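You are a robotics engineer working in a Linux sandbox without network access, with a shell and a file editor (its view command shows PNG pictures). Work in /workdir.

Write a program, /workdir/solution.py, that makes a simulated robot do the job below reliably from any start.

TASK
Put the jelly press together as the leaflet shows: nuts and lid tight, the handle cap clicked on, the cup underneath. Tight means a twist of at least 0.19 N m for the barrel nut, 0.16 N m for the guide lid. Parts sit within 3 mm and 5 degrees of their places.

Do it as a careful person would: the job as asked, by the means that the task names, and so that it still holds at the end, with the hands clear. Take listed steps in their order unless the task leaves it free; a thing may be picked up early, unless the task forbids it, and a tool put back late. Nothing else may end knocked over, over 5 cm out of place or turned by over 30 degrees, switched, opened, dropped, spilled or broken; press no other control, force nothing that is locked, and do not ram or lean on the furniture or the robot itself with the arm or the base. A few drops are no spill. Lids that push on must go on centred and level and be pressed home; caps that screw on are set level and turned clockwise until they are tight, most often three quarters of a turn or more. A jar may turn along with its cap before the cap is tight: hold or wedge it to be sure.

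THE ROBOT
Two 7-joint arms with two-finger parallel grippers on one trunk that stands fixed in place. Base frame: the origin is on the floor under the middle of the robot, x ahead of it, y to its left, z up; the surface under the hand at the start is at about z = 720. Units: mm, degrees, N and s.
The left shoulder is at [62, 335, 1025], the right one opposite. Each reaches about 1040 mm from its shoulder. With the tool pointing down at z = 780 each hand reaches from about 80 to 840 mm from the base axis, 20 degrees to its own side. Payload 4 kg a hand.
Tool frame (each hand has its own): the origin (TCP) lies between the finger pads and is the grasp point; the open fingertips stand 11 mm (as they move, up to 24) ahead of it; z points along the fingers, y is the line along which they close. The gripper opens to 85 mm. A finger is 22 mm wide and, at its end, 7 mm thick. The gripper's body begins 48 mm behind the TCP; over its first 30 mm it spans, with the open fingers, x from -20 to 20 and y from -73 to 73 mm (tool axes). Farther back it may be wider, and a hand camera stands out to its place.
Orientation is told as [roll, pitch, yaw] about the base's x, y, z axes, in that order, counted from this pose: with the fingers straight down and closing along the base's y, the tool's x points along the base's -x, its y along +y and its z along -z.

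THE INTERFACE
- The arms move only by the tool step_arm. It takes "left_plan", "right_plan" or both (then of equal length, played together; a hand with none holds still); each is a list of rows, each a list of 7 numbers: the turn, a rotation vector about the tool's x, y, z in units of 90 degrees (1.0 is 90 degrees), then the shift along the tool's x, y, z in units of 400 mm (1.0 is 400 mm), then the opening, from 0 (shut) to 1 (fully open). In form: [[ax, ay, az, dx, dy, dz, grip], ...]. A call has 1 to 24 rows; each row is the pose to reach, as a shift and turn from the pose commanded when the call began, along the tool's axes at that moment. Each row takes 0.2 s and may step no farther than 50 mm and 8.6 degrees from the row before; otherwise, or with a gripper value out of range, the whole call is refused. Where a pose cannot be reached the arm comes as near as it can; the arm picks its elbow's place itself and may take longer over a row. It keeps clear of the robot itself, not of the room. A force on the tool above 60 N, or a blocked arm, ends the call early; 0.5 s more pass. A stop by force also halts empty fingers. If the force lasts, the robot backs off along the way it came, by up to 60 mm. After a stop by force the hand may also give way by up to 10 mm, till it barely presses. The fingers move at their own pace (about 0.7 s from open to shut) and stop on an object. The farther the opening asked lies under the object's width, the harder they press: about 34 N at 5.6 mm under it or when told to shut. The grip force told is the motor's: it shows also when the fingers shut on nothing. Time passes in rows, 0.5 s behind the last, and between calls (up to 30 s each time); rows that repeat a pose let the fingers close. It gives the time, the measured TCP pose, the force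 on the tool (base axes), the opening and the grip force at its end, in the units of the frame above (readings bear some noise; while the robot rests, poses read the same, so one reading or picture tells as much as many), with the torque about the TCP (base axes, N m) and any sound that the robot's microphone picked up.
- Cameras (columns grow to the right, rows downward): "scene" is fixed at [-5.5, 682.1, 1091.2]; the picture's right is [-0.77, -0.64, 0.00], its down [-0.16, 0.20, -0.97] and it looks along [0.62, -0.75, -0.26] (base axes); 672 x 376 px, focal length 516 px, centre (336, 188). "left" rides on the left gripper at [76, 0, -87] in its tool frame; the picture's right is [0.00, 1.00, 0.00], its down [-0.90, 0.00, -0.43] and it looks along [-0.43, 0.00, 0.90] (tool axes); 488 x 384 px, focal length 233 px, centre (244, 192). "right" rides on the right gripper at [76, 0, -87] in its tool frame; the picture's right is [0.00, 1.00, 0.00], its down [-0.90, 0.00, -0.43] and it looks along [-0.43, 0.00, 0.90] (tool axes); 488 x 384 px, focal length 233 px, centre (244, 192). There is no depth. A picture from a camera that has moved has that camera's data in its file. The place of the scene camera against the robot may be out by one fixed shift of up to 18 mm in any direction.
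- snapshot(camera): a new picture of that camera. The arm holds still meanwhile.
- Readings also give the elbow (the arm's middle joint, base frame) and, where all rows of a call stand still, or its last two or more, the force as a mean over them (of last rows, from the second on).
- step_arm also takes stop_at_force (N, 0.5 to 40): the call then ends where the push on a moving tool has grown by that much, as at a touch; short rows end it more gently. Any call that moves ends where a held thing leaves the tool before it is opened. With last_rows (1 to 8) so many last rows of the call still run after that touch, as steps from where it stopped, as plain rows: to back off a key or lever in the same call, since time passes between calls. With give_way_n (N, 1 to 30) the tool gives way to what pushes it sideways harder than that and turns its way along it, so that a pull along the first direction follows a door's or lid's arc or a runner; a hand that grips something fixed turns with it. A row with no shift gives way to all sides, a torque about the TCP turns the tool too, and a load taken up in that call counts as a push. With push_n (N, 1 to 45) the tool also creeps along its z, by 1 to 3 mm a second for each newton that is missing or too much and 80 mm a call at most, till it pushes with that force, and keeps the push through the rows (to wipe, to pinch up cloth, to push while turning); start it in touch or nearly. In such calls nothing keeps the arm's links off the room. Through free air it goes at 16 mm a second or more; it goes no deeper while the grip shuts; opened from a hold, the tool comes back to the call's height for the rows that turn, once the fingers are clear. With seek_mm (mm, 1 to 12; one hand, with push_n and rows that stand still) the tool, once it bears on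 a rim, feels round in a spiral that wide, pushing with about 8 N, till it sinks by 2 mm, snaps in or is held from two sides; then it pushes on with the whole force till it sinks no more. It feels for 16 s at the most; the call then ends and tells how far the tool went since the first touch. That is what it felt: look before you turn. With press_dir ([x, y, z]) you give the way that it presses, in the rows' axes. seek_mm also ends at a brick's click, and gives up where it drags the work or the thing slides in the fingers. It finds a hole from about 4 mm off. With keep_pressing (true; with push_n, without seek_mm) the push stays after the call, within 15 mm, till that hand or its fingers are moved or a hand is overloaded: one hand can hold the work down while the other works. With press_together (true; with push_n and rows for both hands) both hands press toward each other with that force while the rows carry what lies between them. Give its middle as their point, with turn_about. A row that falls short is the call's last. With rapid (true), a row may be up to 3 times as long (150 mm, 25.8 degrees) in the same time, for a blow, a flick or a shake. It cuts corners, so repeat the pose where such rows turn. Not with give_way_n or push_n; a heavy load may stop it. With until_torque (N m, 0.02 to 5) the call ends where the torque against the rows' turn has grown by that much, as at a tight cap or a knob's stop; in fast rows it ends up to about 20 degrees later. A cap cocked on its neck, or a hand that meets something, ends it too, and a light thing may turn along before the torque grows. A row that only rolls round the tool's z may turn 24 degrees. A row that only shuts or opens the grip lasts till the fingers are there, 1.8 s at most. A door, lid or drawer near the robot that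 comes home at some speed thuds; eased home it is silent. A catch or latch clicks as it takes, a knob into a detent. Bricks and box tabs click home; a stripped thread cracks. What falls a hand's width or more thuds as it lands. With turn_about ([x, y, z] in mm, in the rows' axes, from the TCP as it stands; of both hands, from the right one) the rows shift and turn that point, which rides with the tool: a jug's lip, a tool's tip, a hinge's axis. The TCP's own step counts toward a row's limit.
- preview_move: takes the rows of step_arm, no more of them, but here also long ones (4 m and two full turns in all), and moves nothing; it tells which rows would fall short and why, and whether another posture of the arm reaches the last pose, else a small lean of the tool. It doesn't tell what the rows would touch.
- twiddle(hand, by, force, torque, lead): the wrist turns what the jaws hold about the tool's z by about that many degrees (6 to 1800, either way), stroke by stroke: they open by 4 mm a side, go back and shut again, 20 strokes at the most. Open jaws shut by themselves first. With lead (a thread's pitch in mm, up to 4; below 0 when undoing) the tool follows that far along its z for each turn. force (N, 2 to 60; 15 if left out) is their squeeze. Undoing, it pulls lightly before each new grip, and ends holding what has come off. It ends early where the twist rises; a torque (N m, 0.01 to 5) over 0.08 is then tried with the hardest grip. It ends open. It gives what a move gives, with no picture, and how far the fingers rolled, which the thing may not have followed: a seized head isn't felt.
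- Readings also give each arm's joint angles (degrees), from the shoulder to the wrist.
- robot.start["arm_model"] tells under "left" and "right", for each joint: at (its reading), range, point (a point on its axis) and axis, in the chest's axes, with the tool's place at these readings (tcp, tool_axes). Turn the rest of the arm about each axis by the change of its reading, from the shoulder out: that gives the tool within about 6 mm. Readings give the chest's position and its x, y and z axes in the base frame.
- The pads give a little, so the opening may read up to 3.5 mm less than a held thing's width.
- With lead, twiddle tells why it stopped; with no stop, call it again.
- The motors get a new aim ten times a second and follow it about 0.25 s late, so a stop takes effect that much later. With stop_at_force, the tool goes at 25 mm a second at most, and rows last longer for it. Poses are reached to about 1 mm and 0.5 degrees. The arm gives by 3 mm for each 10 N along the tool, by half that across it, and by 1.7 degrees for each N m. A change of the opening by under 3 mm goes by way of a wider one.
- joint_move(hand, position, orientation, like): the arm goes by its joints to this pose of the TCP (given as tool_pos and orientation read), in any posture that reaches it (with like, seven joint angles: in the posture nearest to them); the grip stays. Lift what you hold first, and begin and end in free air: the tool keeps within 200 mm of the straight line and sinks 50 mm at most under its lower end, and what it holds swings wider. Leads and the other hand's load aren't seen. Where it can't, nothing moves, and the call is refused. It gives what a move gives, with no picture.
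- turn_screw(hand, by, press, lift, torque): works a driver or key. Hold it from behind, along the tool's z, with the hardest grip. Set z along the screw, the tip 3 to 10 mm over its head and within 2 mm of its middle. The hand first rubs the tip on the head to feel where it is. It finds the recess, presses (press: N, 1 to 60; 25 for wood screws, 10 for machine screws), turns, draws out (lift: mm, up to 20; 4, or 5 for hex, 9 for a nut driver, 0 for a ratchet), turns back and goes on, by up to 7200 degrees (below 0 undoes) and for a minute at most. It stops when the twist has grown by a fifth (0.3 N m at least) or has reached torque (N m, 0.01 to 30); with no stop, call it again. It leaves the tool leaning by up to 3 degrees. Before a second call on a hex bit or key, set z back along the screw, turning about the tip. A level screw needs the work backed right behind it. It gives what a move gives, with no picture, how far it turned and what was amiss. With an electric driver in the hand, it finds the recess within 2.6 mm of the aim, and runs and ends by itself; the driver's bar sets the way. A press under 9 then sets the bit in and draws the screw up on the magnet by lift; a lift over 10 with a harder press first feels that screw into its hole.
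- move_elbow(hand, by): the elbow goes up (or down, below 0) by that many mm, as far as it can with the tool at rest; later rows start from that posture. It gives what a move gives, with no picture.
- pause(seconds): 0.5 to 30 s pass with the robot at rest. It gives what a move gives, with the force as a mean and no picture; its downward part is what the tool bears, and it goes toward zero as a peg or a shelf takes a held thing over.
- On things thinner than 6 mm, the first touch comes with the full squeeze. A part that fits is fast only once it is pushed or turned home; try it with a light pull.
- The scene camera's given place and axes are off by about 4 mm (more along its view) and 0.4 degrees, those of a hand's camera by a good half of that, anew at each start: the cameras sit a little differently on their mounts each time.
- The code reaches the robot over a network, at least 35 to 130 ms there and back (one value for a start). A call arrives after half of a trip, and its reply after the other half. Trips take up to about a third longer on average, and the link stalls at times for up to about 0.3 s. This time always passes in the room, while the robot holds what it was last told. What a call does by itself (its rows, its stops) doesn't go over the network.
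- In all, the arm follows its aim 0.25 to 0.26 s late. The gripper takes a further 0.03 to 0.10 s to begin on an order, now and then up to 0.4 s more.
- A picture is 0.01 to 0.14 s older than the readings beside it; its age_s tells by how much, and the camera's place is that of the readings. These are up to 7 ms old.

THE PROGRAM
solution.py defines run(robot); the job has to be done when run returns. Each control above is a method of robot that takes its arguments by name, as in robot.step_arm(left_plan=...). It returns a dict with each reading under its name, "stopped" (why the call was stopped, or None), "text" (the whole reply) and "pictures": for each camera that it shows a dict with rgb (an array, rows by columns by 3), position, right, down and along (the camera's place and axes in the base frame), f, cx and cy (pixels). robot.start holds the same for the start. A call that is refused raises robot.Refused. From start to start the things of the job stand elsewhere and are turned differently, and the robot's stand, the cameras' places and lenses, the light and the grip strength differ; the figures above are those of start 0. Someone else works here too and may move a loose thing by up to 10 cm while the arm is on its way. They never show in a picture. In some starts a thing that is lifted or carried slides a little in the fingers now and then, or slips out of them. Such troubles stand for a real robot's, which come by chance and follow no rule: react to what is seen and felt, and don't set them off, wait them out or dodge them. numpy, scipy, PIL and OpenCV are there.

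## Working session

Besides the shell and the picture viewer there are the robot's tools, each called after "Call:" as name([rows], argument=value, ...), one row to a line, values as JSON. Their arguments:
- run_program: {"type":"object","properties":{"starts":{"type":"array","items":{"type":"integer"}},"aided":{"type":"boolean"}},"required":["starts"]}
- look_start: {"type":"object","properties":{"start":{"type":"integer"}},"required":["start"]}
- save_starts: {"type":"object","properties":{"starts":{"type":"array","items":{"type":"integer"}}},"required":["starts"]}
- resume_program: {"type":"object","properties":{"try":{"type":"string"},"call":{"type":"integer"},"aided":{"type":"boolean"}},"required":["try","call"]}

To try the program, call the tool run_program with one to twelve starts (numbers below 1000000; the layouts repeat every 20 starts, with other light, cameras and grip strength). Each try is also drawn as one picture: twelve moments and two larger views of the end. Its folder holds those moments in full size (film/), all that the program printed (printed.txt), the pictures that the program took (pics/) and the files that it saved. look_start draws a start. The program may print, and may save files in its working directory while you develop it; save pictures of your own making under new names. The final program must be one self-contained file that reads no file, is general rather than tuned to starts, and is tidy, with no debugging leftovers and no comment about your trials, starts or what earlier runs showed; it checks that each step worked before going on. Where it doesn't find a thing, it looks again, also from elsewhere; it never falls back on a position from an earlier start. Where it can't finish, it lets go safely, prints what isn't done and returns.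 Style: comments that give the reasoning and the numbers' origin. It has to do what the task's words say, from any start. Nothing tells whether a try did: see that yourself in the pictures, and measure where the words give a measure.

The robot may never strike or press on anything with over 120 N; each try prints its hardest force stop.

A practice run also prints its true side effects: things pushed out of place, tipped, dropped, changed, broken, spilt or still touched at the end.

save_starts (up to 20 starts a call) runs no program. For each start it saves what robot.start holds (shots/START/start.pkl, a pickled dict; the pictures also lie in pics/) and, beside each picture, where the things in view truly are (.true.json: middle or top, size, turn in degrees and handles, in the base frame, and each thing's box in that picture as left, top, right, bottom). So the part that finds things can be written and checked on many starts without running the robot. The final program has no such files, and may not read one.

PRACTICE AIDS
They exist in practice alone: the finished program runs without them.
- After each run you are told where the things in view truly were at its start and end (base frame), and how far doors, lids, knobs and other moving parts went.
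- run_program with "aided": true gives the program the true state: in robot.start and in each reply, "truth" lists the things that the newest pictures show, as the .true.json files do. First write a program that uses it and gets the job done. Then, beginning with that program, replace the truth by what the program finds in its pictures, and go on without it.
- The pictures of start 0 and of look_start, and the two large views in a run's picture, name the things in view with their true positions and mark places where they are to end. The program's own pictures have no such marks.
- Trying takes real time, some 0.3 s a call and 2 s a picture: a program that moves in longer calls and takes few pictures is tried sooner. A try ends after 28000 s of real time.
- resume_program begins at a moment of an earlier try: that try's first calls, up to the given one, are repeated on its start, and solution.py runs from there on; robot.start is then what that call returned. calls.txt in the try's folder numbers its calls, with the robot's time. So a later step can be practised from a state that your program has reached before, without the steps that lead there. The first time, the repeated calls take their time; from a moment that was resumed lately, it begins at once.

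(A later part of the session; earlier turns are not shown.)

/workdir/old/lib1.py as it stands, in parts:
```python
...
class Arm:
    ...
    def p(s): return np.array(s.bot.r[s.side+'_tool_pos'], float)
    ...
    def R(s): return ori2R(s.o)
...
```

```bash
cd /workdir; mkdir -p src old; mv exp*.py explore*.py lib0.py lib1.py old/ 2>/dev/null
cat > src/a_base.py <<'E'
import itertools
import math

import cv2
import numpy as np
from scipy.spatial.transform import Rotation as Rot

UP = np.array([0.0, 0.0, 1.0])
TOOL_DOWN = np.diag([-1.0, 1.0, -1.0])      # the tool's axes at orientation [0, 0, 0]
CAMERA_AT = np.array([76.0, 0.0, -87.0])    # the hand camera, in the tool frame
TABLE_Z = 720.0                             # as the task gives it; refined on the stand
WRIST_BACK = 309.5                          # wrist centre behind the TCP (arm model)
REACH = (270.0, 722.0)                      # shoulder to wrist: 245 folded, 735 stretched
FULL_OPEN = 85.0


class Trouble(Exception):
    """A step did not work; the message says what was seen or felt."""


def wrap(angle):
    return (angle + 180.0) % 360.0 - 180.0


def about(axis, degrees):
    return Rot.from_euler(axis, degrees, degrees=True).as_matrix()


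def norm(v):
    return float(np.linalg.norm(v))


class Pose:
    """A rigid frame: p is its origin and the columns of R are its axes."""

    def __init__(self, p=(0, 0, 0), R=np.eye(3)):
        self.p, self.R = np.array(p, float), np.array(R, float)

    def __matmul__(self, other):
        return Pose(self.out(other.p), self.R @ other.R)

    def inv(self):
        return Pose(-self.p @ self.R, self.R.T)

    def out(self, points):
        return np.asarray(points) @ self.R.T + self.p

    def into(self, points):
        return (np.asarray(points) - self.p) @ self.R

    def shifted(self, d):
        return Pose(self.p + d, self.R)

    def raised(self, dz):
        return self.shifted(dz * UP)

    def at_height(self, z):
        return self.raised(z - self.p[2])

    def angle_to(self, other):
        return math.degrees(Rot.from_matrix(self.R.T @ other.R).magnitude())

    @property
    def yaw(self):
        return math.degrees(math.atan2(-self.R[0, 1], self.R[1, 1]))


def upright(x, y, z, yaw=0.0):
    return Pose((x, y, z), about('z', yaw))


def tool_pose(p, yaw, pitch=0.0):
    """The tool pointing down; a pitch above 0 leans the wrist away from the camera's side."""
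    return Pose(p, about('z', yaw) @ about('y', pitch) @ TOOL_DOWN)


def blend(a, b, t):
    turn = Rot.from_matrix(a.R.T @ b.R).as_rotvec()
    return Pose(a.p + t * (b.p - a.p), a.R @ Rot.from_rotvec(t * turn).as_matrix())
E
cat > src/b_arm.py <<'E'


# ---------------------------------------------------------------- the arms

class Link:
    """The robot's calls, and the readings that came back last."""

    def __init__(self, robot):
        self.robot, self.last, self.heard = robot, robot.start, ''

    def call(self, name, **arguments):
        reply = getattr(self.robot, name)(**arguments)
        if 'left_tool_pos' in reply:
            self.last = reply
        self.heard += ' ' + str(reply.get('heard') or '')
        return reply


class Arm:
    def __init__(self, link, side):
        self.link, self.side = link, side
        self.sign = 1 if side == 'left' else -1
        start = link.robot.start
        chest = Pose(start['chest position'], np.array(start['chest axes']).T)
        self.shoulder = chest.out(start['arm_model'][side]['point'][1])
        self.opening = min(FULL_OPEN, self.width)
        self.aim = self.pose            # where the controller is believed to aim: rows count from it
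        self.mount = np.zeros(6)        # the camera's error on its mount (mm, degrees)

    def reading(self, name):
        return np.array(self.link.last[f'{self.side}_{name}'], float)

    @property
    def pose(self):
        turn = Rot.from_euler('xyz', self.reading('orientation'), degrees=True).as_matrix()
        return Pose(self.reading('tool_pos'), turn @ TOOL_DOWN)

    @property
    def width(self):
        return float(self.reading('gripper_width'))

    def wrist(self, pose):
        return pose.p - WRIST_BACK * pose.R[:, 2] - self.shoulder

    def stretch(self, pose):
        return norm(self.wrist(pose))

    def bearing(self, pose):
        x, y, _ = self.wrist(pose)
        return math.degrees(math.atan2(y, x))

    def roll_at(self, pose):
        """The last joint's angle with the elbow up: it is at its ends where the yaw is the arm's bearing."""
        return wrap(self.bearing(pose) + 180.0 - pose.yaw) * self.sign

    def rows(self, poses, opening):
        rows = []
        for pose in poses:
            step = self.aim.inv() @ pose
            turn = Rot.from_matrix(step.R).as_rotvec(degrees=True)
            rows.append([float(v) for v in (*turn / 90.0, *step.p / 400.0, opening / FULL_OPEN)])
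        return rows

    def follow_up(self, target, reply):
        """After a call the aim is its last row, unless a stop or a short row reset it to the tool."""
        here = self.pose
        lost = reply['stopped'] or norm(here.p - target.p) > 3.0 or here.angle_to(target) > 1.5
        self.aim = here if lost else blend(target, here, 0.3)

    def play(self, poses, opening=None, **options):
        """Goes through the poses, a row each; returns why it stopped early, or None."""
        self.opening = self.opening if opening is None else opening
        calls = math.ceil(len(poses) / 24)
        for part in np.array_split(np.arange(len(poses)), calls):
            chunk = [poses[i] for i in part]
            if norm(chunk[0].p - self.aim.p) > 49.5 or chunk[0].angle_to(self.aim) > 8.55:
                return 'the arm fell short'
            reply = self.link.call('step_arm', **{self.side + '_plan': self.rows(chunk, self.opening)}, **options)
            self.follow_up(chunk[-1], reply)
            if reply['stopped']:
                return reply['stopped']
        return None

    def path(self, start, goal, step=40.0, turn=None):
        """A straight line in even rows. The yaw changes by turn degrees, the lean the shortest way."""
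        turn = wrap(goal.yaw - start.yaw) if turn is None else turn
        level = Pose(goal.p, about('z', -turn) @ goal.R)
        count = max(1, math.ceil(norm(goal.p - start.p) / step), math.ceil(math.hypot(turn, start.angle_to(level)) / 7.5))
        poses = []
        for t in np.arange(1, count + 1) / count:
            pose = blend(start, level, t)
            poses.append(Pose(pose.p, about('z', t * turn) @ pose.R))
        return poses

    def turn_to(self, goal):
        """The change of yaw that does not take the last joint over an end of its range."""
        here = self.pose
        roll = self.sign * self.reading('joint angles')[6] + wrap(self.bearing(goal) - self.bearing(here))
        turn = wrap(goal.yaw - self.aim.yaw)
        return min((turn - 360, turn, turn + 360), key=lambda t: max(abs(roll - t), 172.0) + abs(t) / 1000)

    def move(self, goal, step=40.0, opening=None, **options):
        return self.play(self.path(self.aim, goal, step), opening, **options)

    def settle(self, goal):
        """Works off what is left of the pose error, at half gain since the joints stick a little."""
        for _ in range(4):
            here = self.pose
            if norm((goal.p - here.p)[:2]) < 0.4 and here.angle_to(goal) < 0.5:
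                return
            half = blend(here, goal, 0.5)
            self.move(Pose(self.aim.p + half.p - here.p, half.R @ here.R.T @ self.aim.R))

    def grip(self, opening):
        self.play([self.aim], opening)
E
cat > src/x_survey.py <<'E'
def run(robot):
    import pickle
    link = Link(robot); L = Arm(link, 'left'); Rr = Arm(link, 'right')
    truth = {}
    def snap(a, tag):
        r = link.call('snapshot', camera=a.side)
        for t in r.get('truth', []): truth[(t['name'], tuple(t['centre']))] = t
        print(tag, a.side, r['time'], a.pose.p, a.reading('orientation'), a.reading('joint angles'), a.reading('elbow'))
    def go(a, g):
        s = a.play(a.path(a.aim, g, 45, a.turn_to(g)), 85)
        print('  err', (a.pose.p-g.p).round(1), round(a.pose.angle_to(g), 2), 'roll', round(a.roll_at(g)), s)
    def park(a): return tool_pose((330, 420*a.sign, 1080), -90*a.sign)
    for t in robot.start.get('truth', []): truth[(t['name'], tuple(t['centre']))] = t
    go(Rr, park(Rr))
    go(L, tool_pose((560, 230, 1080), 20)); snap(L, 'far')
    go(L, tool_pose((340, 200, 1080), 10)); snap(L, 'near')
    st = [t for t in truth.values() if t['name'] == 'press stand'][0]
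    S = upright(*st['centre'][:2], 720, st['yaw']); S = Pose(S.out([0, -10, 0]), S.R)
    def ring(a):
        base = a.bearing(tool_pose(S.p+[0, 0, 200], 0))
        for k, (out, h, pitch) in zip((45, 135, 225, 315), ((30, 230, -12), (30, 190, 10), (30, 230, 10), (30, 190, -12))):
            yaw = base + a.sign*k
            g = tool_pose(S.p+[0, 0, h]+about('z', yaw)@[-out, 0, 0], yaw, pitch)
            for _ in range(30):
                if a.stretch(g) < 712: break
                w = a.wrist(g); g = g.shifted(-10*np.array([w[0], w[1], 0])/norm(w[:2]))
            go(a, g); snap(a, 'ring')
    ring(L)
    go(L, L.aim.at_height(1050)); go(L, park(L))
    go(Rr, tool_pose((560, -120, 1080), -20)); snap(Rr, 'far')
    go(Rr, tool_pose((340, -100, 1080), -10)); snap(Rr, 'near')
    ring(Rr)
    print({k: v for k, v in link.last.items() if 'allow' in k})
    pickle.dump(list(truth.values()), open('truth.pkl', 'wb'))
E
cat src/a_base.py src/b_arm.py src/x_survey.py > solution.py; python -c "import solution"
```

```text
(no output)
```

Call:
run_program(starts=[0,1,3,11], aided=true)

```text
start 0: the program crashed; ended at 19 s after 5 calls; force stops 0; side effects: none; picture: runs/010_start0/film.png
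truly, at the start (base frame, mm): press stand middle [500.0, 68.0, 779.0], turned -90.0 degrees; catch cup middle [318.0, -54.0, 741.0], turned -17.0 degrees; press barrel middle [525.0, 244.0, 750.0], turned -3.0 degrees; pierced basket middle [354.0, 228.0, 753.0], turned -80.0 degrees; plunger middle [614.0, 166.0, 784.0], turned 71.0 degrees; handle bar middle [345.0, 103.0, 727.0], turned -81.0 degrees; barrel nut middle [634.0, 40.0, 728.0], turned -12.0 degrees; barrel nut middle [287.0, 45.0, 728.0], turned -151.0 degrees; guide lid middle [565.0, -86.0, 736.0], turned 63.0 degrees; handle cap middle [605.0, 113.0, 728.0], turned 19.0 degrees; address label middle [618.0, 376.0, 795.0], turned -90.0 degrees; red tape gun middle [422.0, 373.0, 749.0], turned 2.0 degrees; label feeder middle [651.0, 376.0, 757.0], turned -90.0 degrees; brown carton right wall middle [447.0, 546.0, 724.0], turned to 2.0 degrees (shut 90.0, open 0.0); brown carton back wall middle [447.0, 576.0, 731.0], turned to 178.0 degrees (shut 90.0, open 0.0); brown carton back top flap middle [572.0, 576.0, 731.0], turned to 0.0 degrees (shut 90.0, open 0.0)
truly, at the end (base frame, mm): press stand middle [500.0, 68.0, 779.0], turned -90.0 degrees; catch cup middle [318.0, -54.0, 741.0], turned -17.0 degrees; press barrel middle [525.0, 244.0, 750.0], turned -3.0 degrees; pierced basket middle [354.0, 228.0, 753.0], turned -80.0 degrees; plunger middle [614.0, 166.0, 784.0], turned 71.0 degrees; handle bar middle [345.0, 103.0, 727.0], turned -81.0 degrees; barrel nut middle [634.0, 40.0, 728.0], turned -12.0 degrees; barrel nut middle [287.0, 45.0, 728.0], turned -151.0 degrees; guide lid middle [565.0, -86.0, 736.0], turned 63.0 degrees; handle cap middle [605.0, 113.0, 728.0], turned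 19.0 degrees; address label middle [618.0, 376.0, 795.0], turned -90.0 degrees; label feeder middle [651.0, 376.0, 757.0], turned -90.0 degrees; red tape gun middle [422.0, 373.0, 749.0], turned 2.0 degrees; leaflet middle [779.0, 74.0, 853.0], turned -89.0 degrees
truly, parts that move: brown carton right wall turns from 90 (shut) to 0 (open) degrees: 2 at the start, 2 to 2 on the way, 2 at the end; brown carton back wall turns from 90 (shut) to 0 (open) degrees: 178 at the start, 178 to 178 on the way, 178 at the end; brown carton back top flap turns from 90 (shut) to 0 (open) degrees: 0 at the start, 0 to 0 on the way, 0 at the end
  err [-0.5 -0.4  0.2] 0.24 roll -73 None
  err [-0.2 -0.2  1. ] 0.37 roll 148 None
Traceback (most recent call last):
  File "solution.py", line 209, in run
    go(L, tool_pose((560, 230, 1080), 20)); snap(L, 'far')
                                            ~~~~^^^^^^^^^^
  File "solution.py", line 202, in snap
    print(tag, a.side, r['time'], a.pose.p, a.reading('orientation'), a.reading('joint angles'), a.reading('elbow'))
                       ~^^^^^^^^
KeyError: 'time'

start 1: the program crashed; ended at 10 s after 4 calls; force stops 0; side effects: none; picture: runs/010_start1/film.png
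truly, at the start (base frame, mm): press stand middle [578.0, 13.0, 779.0], turned -135.0 degrees; catch cup middle [419.0, -51.0, 741.0], turned 130.0 degrees; press barrel middle [728.0, 92.0, 750.0], turned -57.0 degrees; pierced basket middle [543.0, 153.0, 753.0], turned -101.0 degrees; plunger middle [594.0, -163.0, 784.0], turned 75.0 degrees; handle bar middle [488.0, 215.0, 727.0], turned -145.0 degrees; barrel nut middle [602.0, 234.0, 728.0], turned -164.0 degrees; barrel nut middle [402.0, 87.0, 728.0], turned -84.0 degrees; guide lid middle [508.0, -150.0, 736.0], turned 42.0 degrees; handle cap middle [351.0, 44.0, 728.0], turned 104.0 degrees; leaflet middle [775.0, -170.0, 853.0], turned -135.0 degrees; red tape gun middle [739.0, 284.0, 749.0], turned -43.0 degrees
truly, at the end (base frame, mm): press stand middle [578.0, 13.0, 779.0], turned -135.0 degrees; catch cup middle [419.0, -51.0, 741.0], turned 130.0 degrees; press barrel middle [728.0, 92.0, 750.0], turned -57.0 degrees; pierced basket middle [543.0, 153.0, 753.0], turned -101.0 degrees; plunger middle [594.0, -163.0, 784.0], turned 75.0 degrees; handle bar middle [488.0, 215.0, 727.0], turned -145.0 degrees; barrel nut middle [602.0, 234.0, 728.0], turned -164.0 degrees; barrel nut middle [402.0, 87.0, 728.0], turned -84.0 degrees; guide lid middle [508.0, -150.0, 736.0], turned 42.0 degrees; handle cap middle [351.0, 44.0, 728.0], turned 104.0 degrees; red tape gun middle [739.0, 284.0, 749.0], turned -43.0 degrees; address label middle [880.0, 147.0, 795.0], turned -135.0 degrees
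  err [ 0.7  0.2 -1.1] 0.28 roll -73 None
  err [ 3.   0.6 -0.4] 0.32 roll 148 None
Traceback (most recent call last):
  File "solution.py", line 209, in run
    go(L, tool_pose((560, 230, 1080), 20)); snap(L, 'far')
                                            ~~~~^^^^^^^^^^
  File "solution.py", line 202, in snap
    print(tag, a.side, r['time'], a.pose.p, a.reading('orientation'), a.reading('joint angles'), a.reading('elbow'))
                       ~^^^^^^^^
KeyError: 'time'

start 3: the program crashed; ended at 10 s after 4 calls; force stops 0; side effects: none; picture: runs/010_start3/film.png
truly, at the start (base frame, mm): press stand middle [568.0, 15.0, 779.0], turned 94.0 degrees; catch cup middle [411.0, -147.0, 741.0], turned 78.0 degrees; press barrel middle [547.0, 200.0, 750.0], turned -5.0 degrees; pierced basket middle [366.0, 208.0, 753.0], turned -120.0 degrees; plunger middle [531.0, -146.0, 784.0], turned -110.0 degrees; handle bar middle [372.0, 44.0, 727.0], turned -88.0 degrees; barrel nut middle [420.0, -13.0, 728.0], turned -126.0 degrees; barrel nut middle [445.0, 119.0, 728.0], turned -100.0 degrees; guide lid middle [698.0, -171.0, 736.0], turned -80.0 degrees; handle cap middle [362.0, -54.0, 728.0], turned -137.0 degrees; red tape gun middle [471.0, 323.0, 749.0], turned 2.0 degrees; address label middle [668.0, 326.0, 795.0], turned -90.0 degrees; label feeder middle [701.0, 326.0, 757.0], turned -90.0 degrees; brown carton right wall middle [497.0, 496.0, 724.0], turned to 2.0 degrees (shut 90.0, open 0.0); brown carton right top flap middle [618.0, 496.0, 724.0], turned to -0.0 degrees (shut 90.0, open 0.0); brown carton back wall middle [497.0, 526.0, 731.0], turned to 178.0 degrees (shut 90.0, open 0.0)
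truly, at the end (base frame, mm): press stand middle [568.0, 15.0, 779.0], turned 94.0 degrees; catch cup middle [411.0, -147.0, 741.0], turned 78.0 degrees; press barrel middle [547.0, 200.0, 750.0], turned -5.0 degrees; pierced basket middle [366.0, 208.0, 753.0], turned -120.0 degrees; plunger middle [531.0, -146.0, 784.0], turned -110.0 degrees; handle bar middle [372.0, 44.0, 727.0], turned -88.0 degrees; barrel nut middle [420.0, -13.0, 728.0], turned -126.0 degrees; barrel nut middle [445.0, 119.0, 728.0], turned -100.0 degrees; guide lid middle [698.0, -171.0, 736.0], turned -80.0 degrees; handle cap middle [362.0, -54.0, 728.0], turned -137.0 degrees; address label middle [668.0, 326.0, 795.0], turned -90.0 degrees; red tape gun middle [471.0, 323.0, 749.0], turned 2.0 degrees; label feeder middle [701.0, 326.0, 757.0], turned -90.0 degrees; leaflet middle [856.0, 36.0, 853.0], turned -91.0 degrees; brown carton right top flap middle [618.0, 496.0, 724.0], turned to -0.0 degrees (shut 90.0, open 0.0); brown carton right wall middle [497.0, 496.0, 724.0], turned to 2.0 degrees (shut 90.0, open 0.0)
truly, parts that move: brown carton right wall turns from 90 (shut) to 0 (open) degrees: 2 at the start, 2 to 2 on the way, 2 at the end; brown carton right top flap turns from 90 (shut) to 0 (open) degrees: -0 at the start, -0 to -0 on the way, -0 at the end; brown carton back wall turns from 90 (shut) to 0 (open) degrees: 178 at the start, 178 to 178 on the way, 178 at the end
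  err [0.1 0.3 0.3] 0.1 roll -73 None
  err [0.3 0.1 0. ] 0.33 roll 148 None
Traceback (most recent call last):
  File "solution.py", line 209, in run
    go(L, tool_pose((560, 230, 1080), 20)); snap(L, 'far')
                                            ~~~~^^^^^^^^^^
  File "solution.py", line 202, in snap
    print(tag, a.side, r['time'], a.pose.p, a.reading('orientation'), a.reading('joint angles'), a.reading('elbow'))
                       ~^^^^^^^^
KeyError: 'time'

start 11: the program crashed; ended at 10 s after 4 calls; force stops 0; side effects: none; picture: runs/010_start11/film.png
truly, at the start (base frame, mm): press stand middle [584.0, 99.0, 779.0], turned -90.0 degrees; catch cup middle [436.0, -40.0, 741.0], turned 33.0 degrees; press barrel middle [588.0, -42.0, 750.0], turned -6.0 degrees; pierced basket middle [454.0, 175.0, 753.0], turned 178.0 degrees; plunger middle [733.0, -15.0, 784.0], turned 27.0 degrees; handle bar middle [558.0, 267.0, 727.0], turned 9.0 degrees; barrel nut middle [397.0, 139.0, 728.0], turned -67.0 degrees; barrel nut middle [644.0, 304.0, 728.0], turned 174.0 degrees; guide lid middle [668.0, 234.0, 736.0], turned -96.0 degrees; handle cap middle [477.0, 238.0, 728.0], turned -141.0 degrees; red tape gun middle [522.0, 423.0, 749.0], turned 2.0 degrees; address label middle [718.0, 426.0, 795.0], turned -90.0 degrees; label feeder middle [751.0, 426.0, 757.0], turned -90.0 degrees
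truly, at the end (base frame, mm): press stand middle [584.0, 99.0, 779.0], turned -90.0 degrees; catch cup middle [436.0, -40.0, 741.0], turned 33.0 degrees; press barrel middle [588.0, -42.0, 750.0], turned -6.0 degrees; pierced basket middle [454.0, 175.0, 753.0], turned 178.0 degrees; plunger middle [733.0, -15.0, 784.0], turned 27.0 degrees; handle bar middle [558.0, 267.0, 727.0], turned 9.0 degrees; barrel nut middle [397.0, 139.0, 728.0], turned -67.0 degrees; barrel nut middle [644.0, 304.0, 728.0], turned 174.0 degrees; guide lid middle [668.0, 234.0, 736.0], turned -96.0 degrees; handle cap middle [477.0, 238.0, 728.0], turned -141.0 degrees; address label middle [718.0, 426.0, 795.0], turned -90.0 degrees; red tape gun middle [522.0, 423.0, 749.0], turned 2.0 degrees; label feeder middle [751.0, 426.0, 757.0], turned -90.0 degrees; leaflet middle [888.0, 132.0, 853.0], turned -88.0 degrees
  err [ 0.4 -0.3  2.3] 0.36 roll -73 None
  err [0.  2.1 1.1] 0.33 roll 149 None
Traceback (most recent call last):
  File "solution.py", line 209, in run
    go(L, tool_pose((560, 230, 1080), 20)); snap(L, 'far')
                                            ~~~~^^^^^^^^^^
  File "solution.py", line 202, in snap
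    print(tag, a.side, r['time'], a.pose.p, a.reading('orientation'), a.reading('joint angles'), a.reading('elbow'))
                       ~^^^^^^^^
KeyError: 'time'
```

```bash
cd /workdir; ls -la --time-style=full-iso runs | tail -5
```

```text
drwxr-xr-x  4 agent agent 4096 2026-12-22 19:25:55.504335600 +0000 009_start4
drwxr-xr-x  4 agent agent 4096 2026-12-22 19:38:19.612366985 +0000 010_start0
drwxr-xr-x  4 agent agent 4096 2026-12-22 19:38:09.116366542 +0000 010_start1
drwxr-xr-x  4 agent agent 4096 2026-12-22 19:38:08.500366516 +0000 010_start11
drwxr-xr-x  4 agent agent 4096 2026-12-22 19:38:08.884366532 +0000 010_start3
```

```bash
cd /workdir; sed -i "s/r\['time'\], a.pose.p/link.last['time'], a.pose.p/" src/x_survey.py
python - <<'E'
s=open('/workdir/src/x_survey.py').read()
s=s.replace("def run(robot):\n    import pickle","def run(robot):\n    import pickle, sys\n    sys.stdout = open('log.txt', 'w', buffering=1)")
open('/workdir/src/x_survey.py','w').write(s)
E
cat src/a_base.py src/b_arm.py src/x_survey.py > solution.py; python -c "import solution"; rm -rf runs/010*
```

```text
(no output)
```

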